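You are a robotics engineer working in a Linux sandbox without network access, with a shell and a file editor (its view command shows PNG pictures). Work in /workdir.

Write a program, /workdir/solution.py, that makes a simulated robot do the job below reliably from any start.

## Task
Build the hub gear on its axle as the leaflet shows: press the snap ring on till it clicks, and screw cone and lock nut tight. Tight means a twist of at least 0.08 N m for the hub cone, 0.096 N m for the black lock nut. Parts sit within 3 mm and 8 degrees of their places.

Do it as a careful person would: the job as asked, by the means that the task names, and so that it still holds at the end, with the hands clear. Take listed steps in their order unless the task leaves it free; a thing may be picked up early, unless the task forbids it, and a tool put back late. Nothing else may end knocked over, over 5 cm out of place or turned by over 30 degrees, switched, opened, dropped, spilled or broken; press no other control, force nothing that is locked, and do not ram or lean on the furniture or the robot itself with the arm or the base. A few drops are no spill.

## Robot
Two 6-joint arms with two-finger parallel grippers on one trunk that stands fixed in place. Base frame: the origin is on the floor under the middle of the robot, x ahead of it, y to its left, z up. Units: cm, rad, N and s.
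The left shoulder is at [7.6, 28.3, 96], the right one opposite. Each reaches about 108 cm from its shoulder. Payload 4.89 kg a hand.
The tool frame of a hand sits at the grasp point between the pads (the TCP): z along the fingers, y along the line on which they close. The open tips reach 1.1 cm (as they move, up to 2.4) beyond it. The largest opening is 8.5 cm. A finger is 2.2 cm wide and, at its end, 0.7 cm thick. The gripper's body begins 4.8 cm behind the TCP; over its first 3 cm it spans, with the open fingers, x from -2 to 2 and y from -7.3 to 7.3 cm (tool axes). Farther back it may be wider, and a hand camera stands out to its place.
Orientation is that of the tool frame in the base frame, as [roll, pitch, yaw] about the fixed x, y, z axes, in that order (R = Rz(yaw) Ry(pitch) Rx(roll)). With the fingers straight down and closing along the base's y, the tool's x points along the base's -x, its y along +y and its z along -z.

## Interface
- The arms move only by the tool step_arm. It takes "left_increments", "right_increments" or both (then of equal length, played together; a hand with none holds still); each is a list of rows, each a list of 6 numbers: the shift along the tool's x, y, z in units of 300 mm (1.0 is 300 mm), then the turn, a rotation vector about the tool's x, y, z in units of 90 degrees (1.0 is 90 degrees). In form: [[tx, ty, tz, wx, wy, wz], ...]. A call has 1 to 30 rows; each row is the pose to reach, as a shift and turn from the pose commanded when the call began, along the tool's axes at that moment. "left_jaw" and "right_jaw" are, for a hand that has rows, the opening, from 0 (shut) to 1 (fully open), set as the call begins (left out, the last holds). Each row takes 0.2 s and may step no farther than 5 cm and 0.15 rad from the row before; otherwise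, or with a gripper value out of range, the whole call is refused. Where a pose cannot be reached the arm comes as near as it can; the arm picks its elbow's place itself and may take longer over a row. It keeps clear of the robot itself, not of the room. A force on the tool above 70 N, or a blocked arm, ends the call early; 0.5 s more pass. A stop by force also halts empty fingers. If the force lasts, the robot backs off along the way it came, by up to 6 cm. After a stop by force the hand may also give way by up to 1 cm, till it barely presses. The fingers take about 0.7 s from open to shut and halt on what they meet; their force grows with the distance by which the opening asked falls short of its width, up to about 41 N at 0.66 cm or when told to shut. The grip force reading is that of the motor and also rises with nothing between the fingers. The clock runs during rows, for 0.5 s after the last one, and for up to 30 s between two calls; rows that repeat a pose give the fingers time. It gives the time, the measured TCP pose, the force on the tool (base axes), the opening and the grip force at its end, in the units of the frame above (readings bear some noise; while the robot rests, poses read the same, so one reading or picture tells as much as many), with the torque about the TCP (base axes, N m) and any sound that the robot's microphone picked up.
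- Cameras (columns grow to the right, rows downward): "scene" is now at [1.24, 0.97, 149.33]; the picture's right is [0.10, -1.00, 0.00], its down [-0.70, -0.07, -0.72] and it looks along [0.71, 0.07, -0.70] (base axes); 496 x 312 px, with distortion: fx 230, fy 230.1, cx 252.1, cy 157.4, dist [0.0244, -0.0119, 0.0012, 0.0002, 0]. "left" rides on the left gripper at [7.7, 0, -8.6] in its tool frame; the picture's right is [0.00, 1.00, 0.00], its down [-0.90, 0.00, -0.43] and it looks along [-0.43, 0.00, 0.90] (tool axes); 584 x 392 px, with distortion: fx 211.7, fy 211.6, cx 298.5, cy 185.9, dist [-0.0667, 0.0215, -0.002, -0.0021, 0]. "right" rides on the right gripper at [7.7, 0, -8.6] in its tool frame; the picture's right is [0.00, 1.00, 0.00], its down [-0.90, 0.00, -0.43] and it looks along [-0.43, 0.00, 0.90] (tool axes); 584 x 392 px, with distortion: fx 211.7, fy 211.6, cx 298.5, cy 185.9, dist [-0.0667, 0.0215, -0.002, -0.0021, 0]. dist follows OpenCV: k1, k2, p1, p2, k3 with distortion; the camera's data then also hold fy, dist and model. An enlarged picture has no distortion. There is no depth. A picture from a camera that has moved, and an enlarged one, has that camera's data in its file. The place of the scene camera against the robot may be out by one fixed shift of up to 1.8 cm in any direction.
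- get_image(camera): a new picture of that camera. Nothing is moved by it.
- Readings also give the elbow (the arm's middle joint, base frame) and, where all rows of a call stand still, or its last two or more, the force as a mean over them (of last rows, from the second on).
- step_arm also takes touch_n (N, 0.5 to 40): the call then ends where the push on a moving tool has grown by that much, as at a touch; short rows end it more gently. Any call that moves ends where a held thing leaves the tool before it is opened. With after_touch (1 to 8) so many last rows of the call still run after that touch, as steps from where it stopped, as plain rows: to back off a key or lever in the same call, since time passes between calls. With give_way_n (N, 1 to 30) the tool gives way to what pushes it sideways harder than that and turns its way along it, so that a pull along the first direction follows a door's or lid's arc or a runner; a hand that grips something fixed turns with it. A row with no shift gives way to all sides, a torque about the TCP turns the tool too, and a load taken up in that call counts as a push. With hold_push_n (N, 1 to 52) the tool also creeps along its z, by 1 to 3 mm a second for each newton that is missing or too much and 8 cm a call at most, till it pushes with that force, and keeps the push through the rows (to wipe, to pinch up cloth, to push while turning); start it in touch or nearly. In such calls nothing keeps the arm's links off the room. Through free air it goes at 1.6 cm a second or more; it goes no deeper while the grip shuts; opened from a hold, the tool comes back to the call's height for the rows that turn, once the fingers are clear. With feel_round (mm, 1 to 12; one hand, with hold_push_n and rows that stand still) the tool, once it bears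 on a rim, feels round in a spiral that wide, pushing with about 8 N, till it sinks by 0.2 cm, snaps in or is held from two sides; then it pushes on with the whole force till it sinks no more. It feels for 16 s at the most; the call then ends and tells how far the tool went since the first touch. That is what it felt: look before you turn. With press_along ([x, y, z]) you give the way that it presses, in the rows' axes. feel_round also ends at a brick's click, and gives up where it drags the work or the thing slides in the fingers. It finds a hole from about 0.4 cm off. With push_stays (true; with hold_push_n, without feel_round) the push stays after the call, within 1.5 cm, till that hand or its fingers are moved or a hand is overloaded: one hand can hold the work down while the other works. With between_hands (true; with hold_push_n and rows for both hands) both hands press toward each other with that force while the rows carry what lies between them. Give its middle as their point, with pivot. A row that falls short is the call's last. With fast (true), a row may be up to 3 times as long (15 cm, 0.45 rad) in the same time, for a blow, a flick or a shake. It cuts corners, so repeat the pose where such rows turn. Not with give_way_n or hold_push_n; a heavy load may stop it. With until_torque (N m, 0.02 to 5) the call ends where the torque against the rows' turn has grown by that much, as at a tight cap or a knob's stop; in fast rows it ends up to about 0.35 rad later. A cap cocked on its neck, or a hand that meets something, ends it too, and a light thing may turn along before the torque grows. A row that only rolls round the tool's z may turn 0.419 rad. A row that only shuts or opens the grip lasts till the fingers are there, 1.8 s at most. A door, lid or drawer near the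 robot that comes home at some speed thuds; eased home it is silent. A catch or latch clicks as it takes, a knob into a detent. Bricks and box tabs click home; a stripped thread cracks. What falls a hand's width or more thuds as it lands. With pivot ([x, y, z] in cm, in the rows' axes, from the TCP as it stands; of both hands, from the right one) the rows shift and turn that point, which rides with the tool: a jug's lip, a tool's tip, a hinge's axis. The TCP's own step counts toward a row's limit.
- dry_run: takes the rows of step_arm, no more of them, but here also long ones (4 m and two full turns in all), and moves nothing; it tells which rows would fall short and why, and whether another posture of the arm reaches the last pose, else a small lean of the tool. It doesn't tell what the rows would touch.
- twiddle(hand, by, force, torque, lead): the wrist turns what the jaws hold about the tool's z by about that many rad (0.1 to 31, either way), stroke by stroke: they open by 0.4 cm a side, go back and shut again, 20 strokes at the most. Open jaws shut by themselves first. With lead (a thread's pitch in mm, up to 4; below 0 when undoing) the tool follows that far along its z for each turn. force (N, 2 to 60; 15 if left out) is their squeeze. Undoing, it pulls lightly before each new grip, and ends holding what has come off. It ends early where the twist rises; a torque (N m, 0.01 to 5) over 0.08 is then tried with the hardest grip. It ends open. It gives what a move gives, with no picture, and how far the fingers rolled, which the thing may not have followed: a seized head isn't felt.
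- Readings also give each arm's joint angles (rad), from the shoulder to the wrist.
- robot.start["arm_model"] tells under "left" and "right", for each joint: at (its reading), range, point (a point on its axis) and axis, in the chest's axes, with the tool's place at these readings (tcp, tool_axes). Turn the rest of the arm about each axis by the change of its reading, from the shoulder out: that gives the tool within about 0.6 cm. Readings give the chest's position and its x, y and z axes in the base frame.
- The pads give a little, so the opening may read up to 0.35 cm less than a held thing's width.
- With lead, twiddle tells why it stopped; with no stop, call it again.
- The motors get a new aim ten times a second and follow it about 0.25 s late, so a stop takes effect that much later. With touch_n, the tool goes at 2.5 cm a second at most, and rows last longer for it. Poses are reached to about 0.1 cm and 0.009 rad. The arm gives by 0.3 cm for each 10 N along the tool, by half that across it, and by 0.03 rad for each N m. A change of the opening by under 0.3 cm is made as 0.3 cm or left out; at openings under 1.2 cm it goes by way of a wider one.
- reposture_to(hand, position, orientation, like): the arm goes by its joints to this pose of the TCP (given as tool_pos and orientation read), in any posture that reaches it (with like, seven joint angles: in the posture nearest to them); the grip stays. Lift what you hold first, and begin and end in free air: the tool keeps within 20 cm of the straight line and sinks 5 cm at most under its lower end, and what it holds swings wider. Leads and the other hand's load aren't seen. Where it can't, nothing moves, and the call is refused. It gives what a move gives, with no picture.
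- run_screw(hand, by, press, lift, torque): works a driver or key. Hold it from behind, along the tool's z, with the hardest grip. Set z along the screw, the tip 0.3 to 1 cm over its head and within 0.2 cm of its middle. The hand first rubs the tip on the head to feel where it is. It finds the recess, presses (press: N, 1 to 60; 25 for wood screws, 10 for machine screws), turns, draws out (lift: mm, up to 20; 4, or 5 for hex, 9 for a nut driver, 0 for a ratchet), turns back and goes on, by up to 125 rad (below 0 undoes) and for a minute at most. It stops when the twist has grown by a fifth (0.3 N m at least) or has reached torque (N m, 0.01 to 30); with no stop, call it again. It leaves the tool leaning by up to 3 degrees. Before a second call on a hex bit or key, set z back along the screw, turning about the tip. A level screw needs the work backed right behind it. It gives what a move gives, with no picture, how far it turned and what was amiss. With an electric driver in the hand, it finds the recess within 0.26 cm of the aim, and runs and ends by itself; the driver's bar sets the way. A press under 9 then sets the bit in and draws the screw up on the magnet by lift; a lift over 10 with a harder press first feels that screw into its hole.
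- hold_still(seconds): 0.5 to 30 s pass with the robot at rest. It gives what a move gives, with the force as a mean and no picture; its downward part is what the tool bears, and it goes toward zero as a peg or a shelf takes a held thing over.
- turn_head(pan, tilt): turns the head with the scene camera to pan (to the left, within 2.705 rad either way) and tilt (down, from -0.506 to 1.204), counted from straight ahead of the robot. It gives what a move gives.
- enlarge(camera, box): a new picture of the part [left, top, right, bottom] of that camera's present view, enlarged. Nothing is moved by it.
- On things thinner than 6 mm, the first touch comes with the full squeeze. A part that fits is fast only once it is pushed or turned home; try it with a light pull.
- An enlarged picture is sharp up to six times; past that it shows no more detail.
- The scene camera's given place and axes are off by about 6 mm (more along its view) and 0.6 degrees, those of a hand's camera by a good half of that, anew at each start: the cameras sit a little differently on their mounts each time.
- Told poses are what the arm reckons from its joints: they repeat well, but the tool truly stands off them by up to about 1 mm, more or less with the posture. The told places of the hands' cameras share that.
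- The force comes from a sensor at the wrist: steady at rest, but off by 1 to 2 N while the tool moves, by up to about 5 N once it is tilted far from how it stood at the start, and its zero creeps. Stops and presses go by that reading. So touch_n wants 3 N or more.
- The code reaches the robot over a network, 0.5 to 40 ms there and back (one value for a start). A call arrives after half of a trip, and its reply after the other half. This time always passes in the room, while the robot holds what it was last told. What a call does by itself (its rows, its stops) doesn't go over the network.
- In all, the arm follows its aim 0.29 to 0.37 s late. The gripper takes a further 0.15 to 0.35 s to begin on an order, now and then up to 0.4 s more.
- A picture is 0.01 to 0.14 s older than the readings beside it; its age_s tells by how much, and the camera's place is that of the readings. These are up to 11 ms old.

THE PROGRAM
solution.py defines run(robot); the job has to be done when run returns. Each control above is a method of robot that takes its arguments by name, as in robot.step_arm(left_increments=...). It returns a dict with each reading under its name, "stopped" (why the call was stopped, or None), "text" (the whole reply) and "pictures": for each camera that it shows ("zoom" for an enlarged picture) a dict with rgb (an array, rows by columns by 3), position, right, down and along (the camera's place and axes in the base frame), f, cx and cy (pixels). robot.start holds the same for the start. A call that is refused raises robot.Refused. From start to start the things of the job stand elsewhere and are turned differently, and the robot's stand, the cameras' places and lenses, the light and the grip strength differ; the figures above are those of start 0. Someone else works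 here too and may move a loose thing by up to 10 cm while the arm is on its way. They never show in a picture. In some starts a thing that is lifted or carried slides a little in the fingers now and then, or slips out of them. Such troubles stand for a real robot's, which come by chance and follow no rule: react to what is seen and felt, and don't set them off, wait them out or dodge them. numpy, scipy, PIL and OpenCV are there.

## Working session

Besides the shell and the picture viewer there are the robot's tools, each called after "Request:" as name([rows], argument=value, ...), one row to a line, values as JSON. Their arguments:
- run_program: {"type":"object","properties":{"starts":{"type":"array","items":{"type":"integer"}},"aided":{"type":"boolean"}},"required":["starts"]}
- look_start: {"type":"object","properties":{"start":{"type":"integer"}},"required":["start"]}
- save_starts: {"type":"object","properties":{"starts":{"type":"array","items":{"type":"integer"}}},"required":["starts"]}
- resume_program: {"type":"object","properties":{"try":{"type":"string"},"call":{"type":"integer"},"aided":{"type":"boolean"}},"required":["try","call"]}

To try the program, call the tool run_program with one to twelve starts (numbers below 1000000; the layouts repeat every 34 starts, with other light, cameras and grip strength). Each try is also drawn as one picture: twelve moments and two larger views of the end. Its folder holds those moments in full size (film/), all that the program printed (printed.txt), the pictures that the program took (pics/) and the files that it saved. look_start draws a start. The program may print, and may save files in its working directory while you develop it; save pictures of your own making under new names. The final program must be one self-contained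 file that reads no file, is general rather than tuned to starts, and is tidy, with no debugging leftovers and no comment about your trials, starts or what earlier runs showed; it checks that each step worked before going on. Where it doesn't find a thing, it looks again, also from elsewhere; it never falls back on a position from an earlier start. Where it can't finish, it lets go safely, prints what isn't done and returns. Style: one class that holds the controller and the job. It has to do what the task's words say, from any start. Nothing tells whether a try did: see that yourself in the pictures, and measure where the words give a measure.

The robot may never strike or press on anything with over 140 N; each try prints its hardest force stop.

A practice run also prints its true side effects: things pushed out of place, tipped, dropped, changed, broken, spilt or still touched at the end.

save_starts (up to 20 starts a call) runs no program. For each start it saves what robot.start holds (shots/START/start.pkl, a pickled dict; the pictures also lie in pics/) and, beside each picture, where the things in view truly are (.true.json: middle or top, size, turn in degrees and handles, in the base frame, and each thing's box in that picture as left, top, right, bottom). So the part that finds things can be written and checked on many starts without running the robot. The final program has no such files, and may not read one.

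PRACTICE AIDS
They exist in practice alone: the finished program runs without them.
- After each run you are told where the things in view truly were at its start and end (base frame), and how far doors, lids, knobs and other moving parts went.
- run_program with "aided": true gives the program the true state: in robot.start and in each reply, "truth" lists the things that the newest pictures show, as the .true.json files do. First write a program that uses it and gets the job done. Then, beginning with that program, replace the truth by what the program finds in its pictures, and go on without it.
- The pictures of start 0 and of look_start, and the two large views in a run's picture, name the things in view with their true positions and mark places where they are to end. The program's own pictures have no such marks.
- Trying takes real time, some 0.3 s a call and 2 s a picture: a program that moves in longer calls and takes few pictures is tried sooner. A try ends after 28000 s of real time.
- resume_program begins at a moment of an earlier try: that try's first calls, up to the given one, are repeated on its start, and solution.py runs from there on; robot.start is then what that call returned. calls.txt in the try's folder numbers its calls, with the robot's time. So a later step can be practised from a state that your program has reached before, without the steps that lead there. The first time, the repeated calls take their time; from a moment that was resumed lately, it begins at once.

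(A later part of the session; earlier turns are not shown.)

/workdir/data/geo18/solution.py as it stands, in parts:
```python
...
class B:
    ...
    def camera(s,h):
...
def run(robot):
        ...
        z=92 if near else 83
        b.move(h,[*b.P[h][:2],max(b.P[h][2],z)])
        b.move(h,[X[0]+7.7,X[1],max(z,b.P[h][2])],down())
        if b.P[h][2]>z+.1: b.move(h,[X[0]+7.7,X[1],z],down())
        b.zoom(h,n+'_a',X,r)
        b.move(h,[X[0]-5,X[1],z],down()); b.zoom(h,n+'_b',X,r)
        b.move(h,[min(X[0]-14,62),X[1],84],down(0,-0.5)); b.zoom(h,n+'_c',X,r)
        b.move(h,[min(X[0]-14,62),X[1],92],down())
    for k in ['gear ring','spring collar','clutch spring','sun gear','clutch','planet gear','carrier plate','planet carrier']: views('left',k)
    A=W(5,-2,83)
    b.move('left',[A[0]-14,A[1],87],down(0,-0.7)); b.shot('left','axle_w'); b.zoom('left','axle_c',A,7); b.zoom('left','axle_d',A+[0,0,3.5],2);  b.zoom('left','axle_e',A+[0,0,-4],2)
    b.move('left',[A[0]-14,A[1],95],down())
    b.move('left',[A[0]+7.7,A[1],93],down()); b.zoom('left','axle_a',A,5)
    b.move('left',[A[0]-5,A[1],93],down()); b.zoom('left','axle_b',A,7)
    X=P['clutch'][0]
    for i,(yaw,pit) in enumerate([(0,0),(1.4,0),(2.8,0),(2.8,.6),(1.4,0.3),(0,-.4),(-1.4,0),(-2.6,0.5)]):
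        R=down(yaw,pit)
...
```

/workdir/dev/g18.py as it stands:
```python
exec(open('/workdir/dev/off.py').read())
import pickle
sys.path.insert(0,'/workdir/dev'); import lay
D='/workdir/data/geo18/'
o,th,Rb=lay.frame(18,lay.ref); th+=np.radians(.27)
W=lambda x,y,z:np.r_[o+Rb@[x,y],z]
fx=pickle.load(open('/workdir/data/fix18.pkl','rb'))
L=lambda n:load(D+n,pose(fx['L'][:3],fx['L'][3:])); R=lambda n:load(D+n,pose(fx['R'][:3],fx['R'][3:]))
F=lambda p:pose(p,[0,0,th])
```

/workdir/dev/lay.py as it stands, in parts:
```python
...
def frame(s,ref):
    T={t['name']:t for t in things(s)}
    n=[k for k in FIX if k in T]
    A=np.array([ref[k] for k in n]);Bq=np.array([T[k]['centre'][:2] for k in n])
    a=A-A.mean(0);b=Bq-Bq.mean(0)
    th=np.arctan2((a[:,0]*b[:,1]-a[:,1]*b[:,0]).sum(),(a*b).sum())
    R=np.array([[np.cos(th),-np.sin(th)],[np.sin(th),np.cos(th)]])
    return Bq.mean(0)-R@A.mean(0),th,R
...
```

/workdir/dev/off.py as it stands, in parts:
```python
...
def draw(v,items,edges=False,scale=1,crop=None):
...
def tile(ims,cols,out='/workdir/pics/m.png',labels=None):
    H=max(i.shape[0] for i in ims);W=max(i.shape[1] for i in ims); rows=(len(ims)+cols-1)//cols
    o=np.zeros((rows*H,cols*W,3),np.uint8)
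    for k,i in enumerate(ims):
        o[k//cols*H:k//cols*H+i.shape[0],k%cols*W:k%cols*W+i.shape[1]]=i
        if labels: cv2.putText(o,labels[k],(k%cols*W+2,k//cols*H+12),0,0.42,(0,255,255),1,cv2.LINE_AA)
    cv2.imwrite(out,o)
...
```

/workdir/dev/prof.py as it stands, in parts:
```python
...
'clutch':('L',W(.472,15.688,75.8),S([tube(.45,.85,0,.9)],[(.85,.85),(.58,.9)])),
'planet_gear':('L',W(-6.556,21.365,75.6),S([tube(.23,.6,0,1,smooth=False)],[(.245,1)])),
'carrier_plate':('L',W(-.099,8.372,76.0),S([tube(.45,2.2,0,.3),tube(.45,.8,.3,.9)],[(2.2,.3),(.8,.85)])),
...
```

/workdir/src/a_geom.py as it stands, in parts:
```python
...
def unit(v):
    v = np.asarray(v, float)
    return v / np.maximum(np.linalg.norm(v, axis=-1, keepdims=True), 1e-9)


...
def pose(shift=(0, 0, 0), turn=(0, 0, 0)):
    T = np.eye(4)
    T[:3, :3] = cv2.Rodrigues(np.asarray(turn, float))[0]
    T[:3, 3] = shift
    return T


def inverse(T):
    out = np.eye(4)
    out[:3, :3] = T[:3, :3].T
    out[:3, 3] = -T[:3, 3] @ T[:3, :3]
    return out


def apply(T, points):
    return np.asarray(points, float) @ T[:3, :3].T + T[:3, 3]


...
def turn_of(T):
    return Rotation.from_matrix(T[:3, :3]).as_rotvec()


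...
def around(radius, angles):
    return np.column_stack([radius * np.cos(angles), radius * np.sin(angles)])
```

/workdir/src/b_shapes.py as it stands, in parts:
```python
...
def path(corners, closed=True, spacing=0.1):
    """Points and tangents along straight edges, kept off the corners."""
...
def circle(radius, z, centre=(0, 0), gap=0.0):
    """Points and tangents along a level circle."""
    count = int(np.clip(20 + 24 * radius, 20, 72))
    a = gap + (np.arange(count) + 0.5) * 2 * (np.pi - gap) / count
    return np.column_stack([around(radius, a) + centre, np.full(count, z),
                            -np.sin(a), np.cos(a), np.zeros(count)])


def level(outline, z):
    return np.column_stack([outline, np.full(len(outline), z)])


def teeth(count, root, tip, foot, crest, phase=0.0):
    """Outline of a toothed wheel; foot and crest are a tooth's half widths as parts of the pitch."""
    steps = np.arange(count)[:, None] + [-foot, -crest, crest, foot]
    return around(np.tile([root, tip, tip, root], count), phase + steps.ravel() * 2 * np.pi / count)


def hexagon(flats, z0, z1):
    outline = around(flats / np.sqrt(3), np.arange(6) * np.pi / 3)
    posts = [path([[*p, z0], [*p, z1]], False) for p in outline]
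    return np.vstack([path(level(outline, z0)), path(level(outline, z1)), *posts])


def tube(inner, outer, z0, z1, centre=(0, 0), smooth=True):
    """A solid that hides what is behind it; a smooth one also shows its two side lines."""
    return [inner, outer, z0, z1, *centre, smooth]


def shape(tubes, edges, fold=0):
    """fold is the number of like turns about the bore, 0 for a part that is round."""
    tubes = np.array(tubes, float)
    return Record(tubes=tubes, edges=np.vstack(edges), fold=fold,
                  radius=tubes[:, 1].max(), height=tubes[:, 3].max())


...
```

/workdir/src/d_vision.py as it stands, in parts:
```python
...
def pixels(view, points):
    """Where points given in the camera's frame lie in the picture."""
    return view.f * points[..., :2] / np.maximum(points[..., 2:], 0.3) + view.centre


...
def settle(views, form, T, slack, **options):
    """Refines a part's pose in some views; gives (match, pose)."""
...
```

View /workdir/pics/m.png

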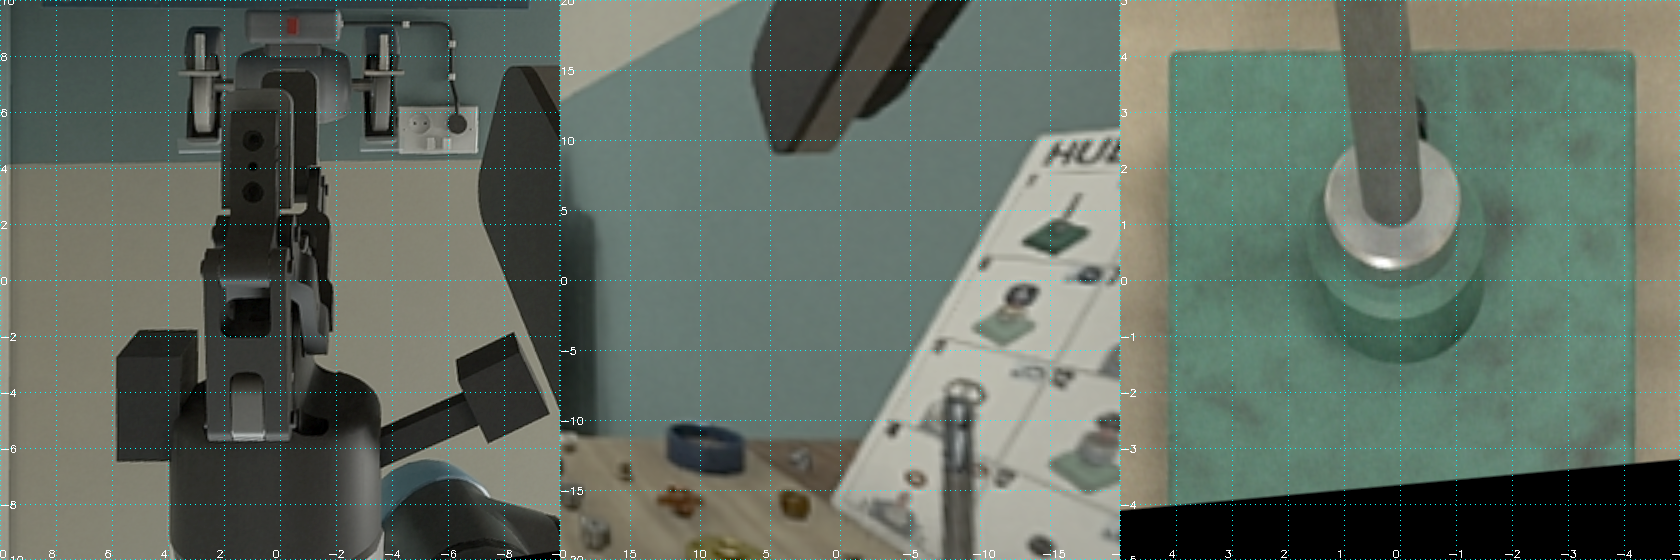

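```bash
cd /workdir
cat > src/c_kit.py <<'E'

# ---------------------------------------------------------------- the kit
# The board's frame has its origin on the board under the axle, x toward the leaflet.

BOARD_THICKNESS = 1.2
BOARD_AREA = (-13.8, 7.5, -32.5, 31.5)
OTHER_BOARD_AREA = (-12.8, 6.3, -85.0, -36.5)
AXLE_TOP = 12.85
AXLE_RADIUS = 0.48
PITCH = 0.2
PINS = around(1.57, np.pi / 4 + np.arange(4) * np.pi / 2)


def rectangle(x0, x1, y0, y1):
    return np.array([[x0, y0], [x1, y0], [x1, y1], [x0, y1]])


def circles(*pairs):
    return [circle(radius, z) for radius, z in pairs]


def gear_shape(bore):
    rim = path(level(teeth(16, 0.685, 0.865, 0.28, 0.125), 1.0), spacing=0.08)
    return shape([tube(bore, 0.76, 0, 1, smooth=False)], [rim, circle(bore, 1.0)], 16)


def clutch_shape():
    arm = level([[0.86, 0.25], [1.5, 0.25], [1.5, -0.25], [0.86, -0.25]], 0.55)
    arms = [path(apply(pose(turn=[0, 0, k * np.pi / 2]), arm), False, 0.07) for k in range(4)]
    ends = [tube(0, 0.3, 0.15, 0.55, c, False) for c in around(1.2, np.arange(4) * np.pi / 2)]
    return shape([tube(0.52, 0.85, 0, 0.9), *ends], arms + circles((0.85, 0.86), (0.6, 0.9), (0.52, 0.82)), 4)


def spring_shape():
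    turn = np.linspace(0, 1, 260)
    a = 2 * np.pi * 6 * turn
    wire = np.column_stack([around(0.61, a), 0.07 + 1.26 * turn, -np.sin(a), np.cos(a), 0 * a + 0.05])
    return shape([tube(0.54, 0.68, 0, 1.4)], circles((0.68, 1.3), (0.54, 1.3), (0.68, 0.1)))


def cage_shape():
    balls = around(2.08, np.pi / 2 + np.arange(18) * np.pi / 9)
    return shape([tube(1.8, 2.35, 0.17, 0.33, smooth=False)],
                 circles((2.35, 0.29), (1.81, 0.28)) + [circle(0.225, 0.34, c)[::2] for c in balls], 18)


AXLE = shape([tube(0, AXLE_RADIUS, 4.1, AXLE_TOP - 2.9), tube(0, 0.47, AXLE_TOP - 2.9, AXLE_TOP - 0.08)],
             circles((0.4, AXLE_TOP), (AXLE_RADIUS, AXLE_TOP - 0.08)))
STAND = shape([*AXLE.tubes, tube(0, 1.1, 3.6, 4.1), tube(0, 1.5, 2.2, 3.5)],
              [AXLE.edges, path(level(rectangle(-4.05, 4.05, -4.05, 4.05), 2.2), spacing=0.25),
               *circles((1.1, 4.05), (1.1, 3.6), (1.5, 3.5), (1.5, 2.2))], 4)


def part(name, form, home, peg, width, low, seat, guide="axle", flats=0, spot=(0, 0)):
    """home: where it waits on its peg (radius, height). It is gripped at this width, with the
    fingertips at height low, and across flats if it has that many. seat and spot: where it goes,
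    centred on guide."""
    return Record(name=name, form=form, home=pose(home), peg=peg, width=width, low=low, flats=flats,
                  seat=pose([*spot, seat]), guide=guide)


PARTS = [
    part("planet carrier",
         shape([tube(0.52, 2.0, 0, 0.75), tube(0.52, 2.85, 0.75, 1.05)] + [tube(0, 0.24, 1.05, 2.68, c) for c in PINS],
               circles((2.85, 1.02), (0.6, 1.05))
               + [circle(r, z, c) for c in PINS for r, z in ((0.165, 2.75), (0.24, 2.68))], 4),
         (3.5, 10.79, 0), (0.45, 0.9), 5.7, 0.45, 4.1),
    part("sun gear", gear_shape(0.52), (4.2, 17.1, 0.4), (0.65, 1.1), 1.52, 0.35, 5.15),
    *[part(f"planet gear {k + 1}", gear_shape(0.28), (-10.21, 8.12 + 5 * k, 0.4), (0.5, 1.1), 1.52, 0.5, 5.15,
           "planet carrier", spot=PINS[k]) for k in range(4)],
    part("carrier plate",
         shape([tube(0.52, 2.2, 0, 0.3), tube(0.52, 0.85, 0.3, 0.9)],
               circles((2.19, 0.29), (0.85, 0.86), (0.6, 0.9)) + [circle(0.3, 0.3, c) for c in PINS], 4),
         (-3.82, 10.09, 0.8), (1.3, 1.45), 4.4, -0.25, 6.15, "planet carrier"),
    part("gear ring",
         shape([tube(2.42, 2.85, 0, 2.2)], circles((2.84, 2.16), (2.5, 2.2), (2.42, 2.12), (2.84, 0.02))),
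         (2.84, 26.11, 0), (2.3, 1.0), 5.7, 0.9, 5.15, "carrier plate"),
    part("clutch", clutch_shape(), (-3.21, 17.4, 0.6), (0.7, 1.25), 3.0, 0.05, 7.05, flats=4),
    part("clutch spring", spring_shape(), (-4.9, 22.9, 0.2), (0.65, 1.2), 1.4, 0.5, 7.95),
    part("spring collar",
         shape([tube(0.52, 0.8, 0, 0.4)], circles((0.795, 0.36), (0.6, 0.4), (0.53, 0.33), (0.795, 0.02))),
         (-7.5, 28.41, 0.8), (0.7, 1.1), 1.56, -0.1, 9.35),
    part("ball ring",
         shape([tube(1.7, 2.36, 0, 0.45), tube(1.7, 2.9, 0.45, 0.8), tube(2.4, 2.9, 0.8, 1.35)],
               circles((2.89, 1.31), (2.47, 1.35), (2.39, 1.27), (1.78, 0.8), (1.7, 0.73), (2.89, 0.47))),
         (3.17, -10.41, 0), (1.65, 0.9), 5.8, 0.55, 6.9, "gear ring"),
    part("ball cage", cage_shape(), (3.45, -19.21, 0.8), (2.05, 1.2), 4.7, -0.1, 7.7, "ball ring"),
    part("driver",
         shape([tube(0.9, 1.7, 0, 0.4), tube(0.9, 2.5, 0.4, 0.7), tube(0.9, 1.7, 0.7, 1.87),
                tube(1.16, 1.7, 1.87, 2.25, smooth=False)],
               circles((2.5, 0.67), (2.5, 0.42), (1.7, 2.15), (1.6, 2.25), (1.16, 2.25), (0.9, 1.87))),
         (3.16, -27.57, 0), (0.85, 0.9), 3.4, 1.05, 7.85, "ball cage"),
    part("hub sprocket",
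         shape([tube(1.75, 3.45, 0, 0.3, smooth=False), tube(1.75, 2.22, 0.3, 0.9)],
               circles((2.22, 0.86), (1.83, 0.9), (1.75, 0.82))
               + [path(level(teeth(16, 2.92, 3.6, 0.3, 0.05), 0.3), spacing=0.2)], 16),
         (-7.03, -11.59, 0.5), (2.2, 1.15), 4.44, 0.42, 8.55, "driver"),
    part("snap ring",
         shape([tube(1.73, 2.24, 0, 0.4)],
               [circle(r, z, gap=0.16) for r, z in ((2.24, 0.4), (1.73, 0.4), (2.24, 0.0))], 1),
         (-5.23, -20.89, 0.8), (2.0, 1.15), 4.48, 0.05, 9.45, "driver"),
    part("hub cone",
         shape([tube(0.47, 0.95, 0, 0.4), tube(0.47, 1.2, 0.4, 0.6), tube(0.47, 0.8, 0.6, 1.4, smooth=False)],
               [hexagon(1.6, 0.6, 1.4), *circles((1.2, 0.58), (0.545, 1.4))], 6),
         (-4.3, -28.4, 0.3), (0.7, 1.2), 1.6, 0.72, 9.75, flats=6),
    part("lock washer",
         shape([tube(0.52, 1.0, 0, 0.2)], circles((0.99, 0.16), (0.6, 0.2), (0.53, 0.13))),
         (-11.46, -22.89, 0.9), (0.75, 1.1), 1.96, -0.15, 11.15),
    part("lock nut",
         shape([tube(0.47, 0.8, 0, 0.8, smooth=False)], [hexagon(1.6, 0, 0.8), circle(0.545, 0.8)], 6),
         (-10.46, -28.56, 0.6), (0.7, 1.2), 1.6, 0.15, 11.35, flats=6),
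]
PART = {p.name: p for p in PARTS}

E
python3 - <<'E'
s=open('/workdir/src/b_shapes.py').read()
s=s.replace("a = gap + (np.arange(count) + 0.5) * 2 * (np.pi - gap) / count","a = gap - np.pi / 2 + (np.arange(count) + 0.5) * 2 * (np.pi - gap) / count").replace('"""Points and tangents along a level circle."""','"""Points and tangents along a level circle; a gap of that half angle faces -y."""')
s=s.replace("radius=tubes[:, 1].max()","radius=(tubes[:, 1] + np.hypot(*tubes[:, 4:6].T)).max()")
s+='''
def joined(members):
    """One shape from upright (shape, pose) pairs."""
    tubes, edges = [], []
    for form, T in members:
        moved = form.tubes.copy()
        moved[:, 2:4] += T[2, 3]
        moved[:, 4:6] = apply(T, level(moved[:, 4:6], 0))[:, :2]
        tubes += list(moved)
        edges.append(np.hstack([apply(T, form.edges[:, :3]), form.edges[:, 3:] @ T[:3, :3].T]))
    return shape(tubes, edges)


def hull_points(tubes):
    """Points on the walls and tops of tubes."""
    points = []
    for inner, outer, z0, z1, x, y, _ in tubes:
        rings = [(outer, z) for z in np.linspace(z0, z1, int((z1 - z0) / 0.4) + 2)]
        rings += [(r, z1) for r in np.arange(outer - 0.6, inner - 0.01, -0.6)]
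        for radius, z in rings:
            angles = np.linspace(0, 2 * np.pi, int(10 + 11 * radius), endpoint=False)
            points.append(level(around(radius, angles) + [x, y], z))
    return np.vstack(points)

'''
open('/workdir/src/b_shapes.py','w').write(s)
E
cat > src/e_hand.py <<'E'

# ---------------------------------------------------------------- the hand and its surroundings

CAMERA_MOUNT = pose([7.7, 0, -8.6], [0, -0.444, 0]) @ pose(turn=[0, 0, np.pi / 2])
PAD = 1.1
OPEN = 8.5
CORNERS = np.array([[x, y, z] for x in (-1, 1) for y in (-1, 1) for z in (-1, 1)], float)


def tip_reach(opening):
    """How far the fingertips stand beyond the TCP."""
    return np.sqrt(5.75 ** 2 - (opening / 2 - 0.57) ** 2) - 3.32


def facing(heading, lean=0.0):
    """The hand pointing down, its fingers leaning toward heading; at heading 0 the camera is on the -x side."""
    return pose(turn=[0, 0, heading]) @ pose(turn=[0, np.pi - lean, 0])


def block(x0, x1, y0, y1, z0, z1):
    return pose([(x0 + x1) / 2, (y0 + y1) / 2, (z0 + z1) / 2]), np.abs([x1 - x0, y1 - y0, z1 - z0]) / 2


def finger_blocks(opening):
    """The fingers and their links as boxes (pose, half sizes) in the tool frame."""
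    y, tip = opening / 2, tip_reach(opening)
    blocks = []
    for s in (-1, 1):
        root, end = np.array([0, s * 1.32, -7.76]), np.array([0, s * (y + 0.75), tip - 4.45])
        link = pose((root + end) / 2, [np.arctan2(root[1] - end[1], end[2] - root[2]), 0, 0])
        blocks += [block(-PAD, PAD, s * y, s * (y + 0.75), tip - 3.75, tip),
                   block(-0.8, 0.8, s * (y + 0.7), s * (y + 1.4), tip - 3.75, tip - 1.2),
                   block(-1.4, 1.4, s * (y + 0.2), s * (y + 2.2), tip - 5.2, tip - 3.7),
                   block(-1.4, 1.4, s * (y + 1.5), s * (y + 3.2), tip - 8.0, tip - 4.4),
                   block(-1.4, 1.4, s * 2.5, s * max(y + 3.3, 5.2), -10.0, tip - 7.5),
                   (link, np.array([1.95, 0.6, 3.4]))]
    return blocks + [block(-2.0, 2.0, -3.8, 3.8, -8.5, -6.2)]


HAND_BLOCKS = [block(-3.8, 3.8, -4.0, 4.0, -30.0, -8.3), block(-5.9, -3.0, -2.6, 2.6, -12.5, -7.7),
               block(6.1, 9.9, -2.6, 2.6, -12.0, -7.6), block(3.5, 6.5, -1.5, 1.5, -13.0, -9.7)]


def packed(blocks):
    """Boxes as arrays for quick distance checks."""
    return Record(into=np.array([inverse(T) for T, _ in blocks]), half=np.array([half for _, half in blocks]),
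                  corners=np.vstack([apply(T, CORNERS * half) for T, half in blocks]))


def gap_to(boxes, points):
    """The smallest distance between boxes and points; below 0 where they overlap."""
    if not len(points):
        return np.inf
    beyond = np.abs(boxes.into[:, :3, :3] @ points.T + boxes.into[:, :3, 3:]) - boxes.half[..., None]
    return beyond.max(1).min()


def within(points, area, margin=0.0):
    x, y = points[..., 0], points[..., 1]
    return (x > area[0] - margin) & (x < area[1] + margin) & (y > area[2] - margin) & (y < area[3] + margin)


def ground(points, margin=0.0):
    """The height of board or bench under points, in the board's frame."""
    raised = within(points, BOARD_AREA, margin) | within(points, OTHER_BOARD_AREA, margin)
    return np.where(raised, 0.0, -BOARD_THICKNESS)


def grid(x0, x1, y0, y1, step):
    x, y = np.meshgrid(np.linspace(x0, x1, int((x1 - x0) / step) + 2), np.linspace(y0, y1, int((y1 - y0) / step) + 2))
    return np.column_stack([x.ravel(), y.ravel()])


def furniture():
    """Points on the stand, the pegs, both leaflets and the neighbouring kit, in the board's frame."""
    points = [hull_points([*STAND.tubes, tube(0, 0.4, AXLE_TOP - 0.1, AXLE_TOP), tube(0, 0.8, 2.2, 3.5, (2.0, 0))]),
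              level(grid(-4.1, 4.1, -4.1, 4.1, 0.7), 2.2), level(grid(-12, 6, -60, -39.5, 1.5), 2.5),
              hull_points([tube(0, p.peg[0], 0, p.peg[1], p.home[:2, 3]) for p in PARTS])]
    for y0, y1 in ((-22.0, 21.0), (-66.0, -36.5)):
        up, y = grid(-1, 31, y0, y1, 1.2).T
        points.append(np.column_stack([8.2 + 0.48 * up, y, 0.877 * up]))
        x, z = grid(9, 26, -1, 25, 1.5).T
        behind = x > 8.2 + 0.55 * z
        points += [np.column_stack([x, np.full(len(x), side), z])[behind] for side in (y0, y1)]
    return np.vstack(points)


def blind_fingers(view, opening):
    """Marks where the hand's own fingers cover a picture."""
    into = inverse(view.camera) @ view.told @ inverse(CAMERA_MOUNT)
    for T, half in finger_blocks(opening):
        uv = pixels(view, apply(into @ T, CORNERS * (half + 0.04)))
        cv2.fillConvexPoly(view.blind, cv2.convexHull(np.clip(uv, -2e4, 2e4).astype(np.int32)), 1)

E
cat > dev/t.py <<'E'
exec(open('/workdir/dev/g18.py').read())
B=F([77.725,-1.425,75.2]); ims=[];lab=[]
for p in PARTS:
    n={'planet gear 4':'planet_gear','lock nut':'nut'}.get(p.name,p.name.replace(' ','_'))
    if not os.path.exists(D+n+'_a.png'): continue
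    T=B@p.home
    if p.name=='planet carrier': T=pose([64.3,0,75.2],[0,0,.017])
    if p.name=='driver': T=pose([82.4,-30.1,75.2])
    if p.name=='clutch spring': T=pose([91.9,25.2,74])
    V=[(L if p.home[1,3]>0 else R)(n+'_'+k) for k in 'abc']
    for v in V: blind_fingers(v,8.5)
    m,T2=settle(V,p.form,T,[.3,.3,.3,.05,.05,.1 if p.form.fold else 0],reaches=(8,8,5,5,3,3,2,2,1.5,1.5))
    print(p.name,round(m,2),(inverse(T)@T2)[:3,3],np.degrees(turn_of(inverse(T)@T2)).round(1),end=' ')
    for v in V:
        m,T3=settle([v],p.form,T2,[.3,.3,.3,0,0,0]); print(round(m,2),round(float((T3[:3,3]-T2[:3,3])@unit(T2[:3,3]-v.camera[:3,3])),2),end=' | ')
        if v is not V[0]: ims.append(draw(v,[(p.form,T3)],crop=290)); lab.append(v.name)
    print()
V=[L('axle_'+k) for k in 'abce']; m,T=settle(V,STAND,B,[.3,.3,.3,0,0,.1],reaches=(8,8,5,5,3,3,2,2,1.5,1.5)); print(m,(inverse(B)@T)[:3,3])
for v in V: ims.append(draw(v,[(STAND,T)])[50:340,147:437]); lab.append(v.name)
tile(ims,6,labels=lab)
E
python3 dev/t.py
```

```text
planet carrier 0.58 [ 0.006  0.001 -0.002] [ 0.1 -1.  -0.5] 0.58 0.1 | 0.7 -0.28 | 0.55 -0.11 | 
sun gear 0.77 [ 0.007 -0.013 -0.008] [ 0.1 -0.8 -0.1] 0.81 -0.07 | 0.91 -0.09 | 0.58 0.02 | 
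planet gear 4 0.73 [ 0.026 -0.007  0.011] [ 0.1 -1.3  0. ] 1.0 -0.11 | 0.93 -0.13 | 0.48 0.02 | 
carrier plate 0.82 [ 0.011 -0.014 -0.001] [ 0.  -0.4 -0. ] 0.84 0.04 | 0.91 -0.02 | 0.87 -0.01 | 
gear ring 0.84 [-0.01  -0.023 -0.021] [-0.1 -0.3 -0. ] 0.96 0.04 | 0.81 -0.03 | 0.82 -0.04 | 
clutch 0.6 [-0.028 -0.011 -0.048] [-0.5  2.1  0. ] 0.86 0.06 | 0.53 -0.0 | 0.48 0.04 | 
clutch spring 0.4 [-0.002  0.021  0.015] [-0.3 -0.9  0. ] 0.54 0.0 | 0.65 -0.11 | 0.16 -0.03 | 
spring collar 0.8 [ 0.03   0.015 -0.003] [ 1.  -0.2  0. ] 0.87 -0.03 | 0.82 -0.03 | 0.75 -0.02 | 
ball ring 0.67 [-0.028 -0.031 -0.027] [-0.1 -0.1 -0. ] 0.73 -0.01 | 0.74 -0.17 | 0.49 -0.09 | 
ball cage 0.5 [0.001 0.007 0.004] [ 0.4 -0.3 -0.1] 0.57 -0.01 | 0.55 -0.03 | 0.4 -0.03 | 
driver 0.68 [ 0.01  -0.014  0.051] [-0.6  0.1  0. ] 0.93 -0.05 | 0.9 0.03 | 0.82 0.15 | 
hub sprocket 0.8 [-0.037 -0.031  0.003] [-0.   0.5 -0.2] 0.82 0.11 | 0.79 -0.02 | 0.81 0.12 | 
snap ring 0.96 [-0.018 -0.002 -0.023] [-0.1  0.2 -0. ] 0.95 0.0 | 0.99 -0.05 | 0.97 0.02 | 
lock washer 0.87 [ 0.016  0.016 -0.024] [-0.2  0.1 -0. ] 0.99 -0.13 | 0.86 -0.12 | 0.77 -0.07 | 
lock nut 0.72 [ 0.007 -0.019 -0.091] [-0.5 -0.6 -0.1] 0.98 -0.06 | 0.86 0.18 | 0.83 0.19 | 
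0.6615271659324523 [-0.042 -0.007 -0.003]
```

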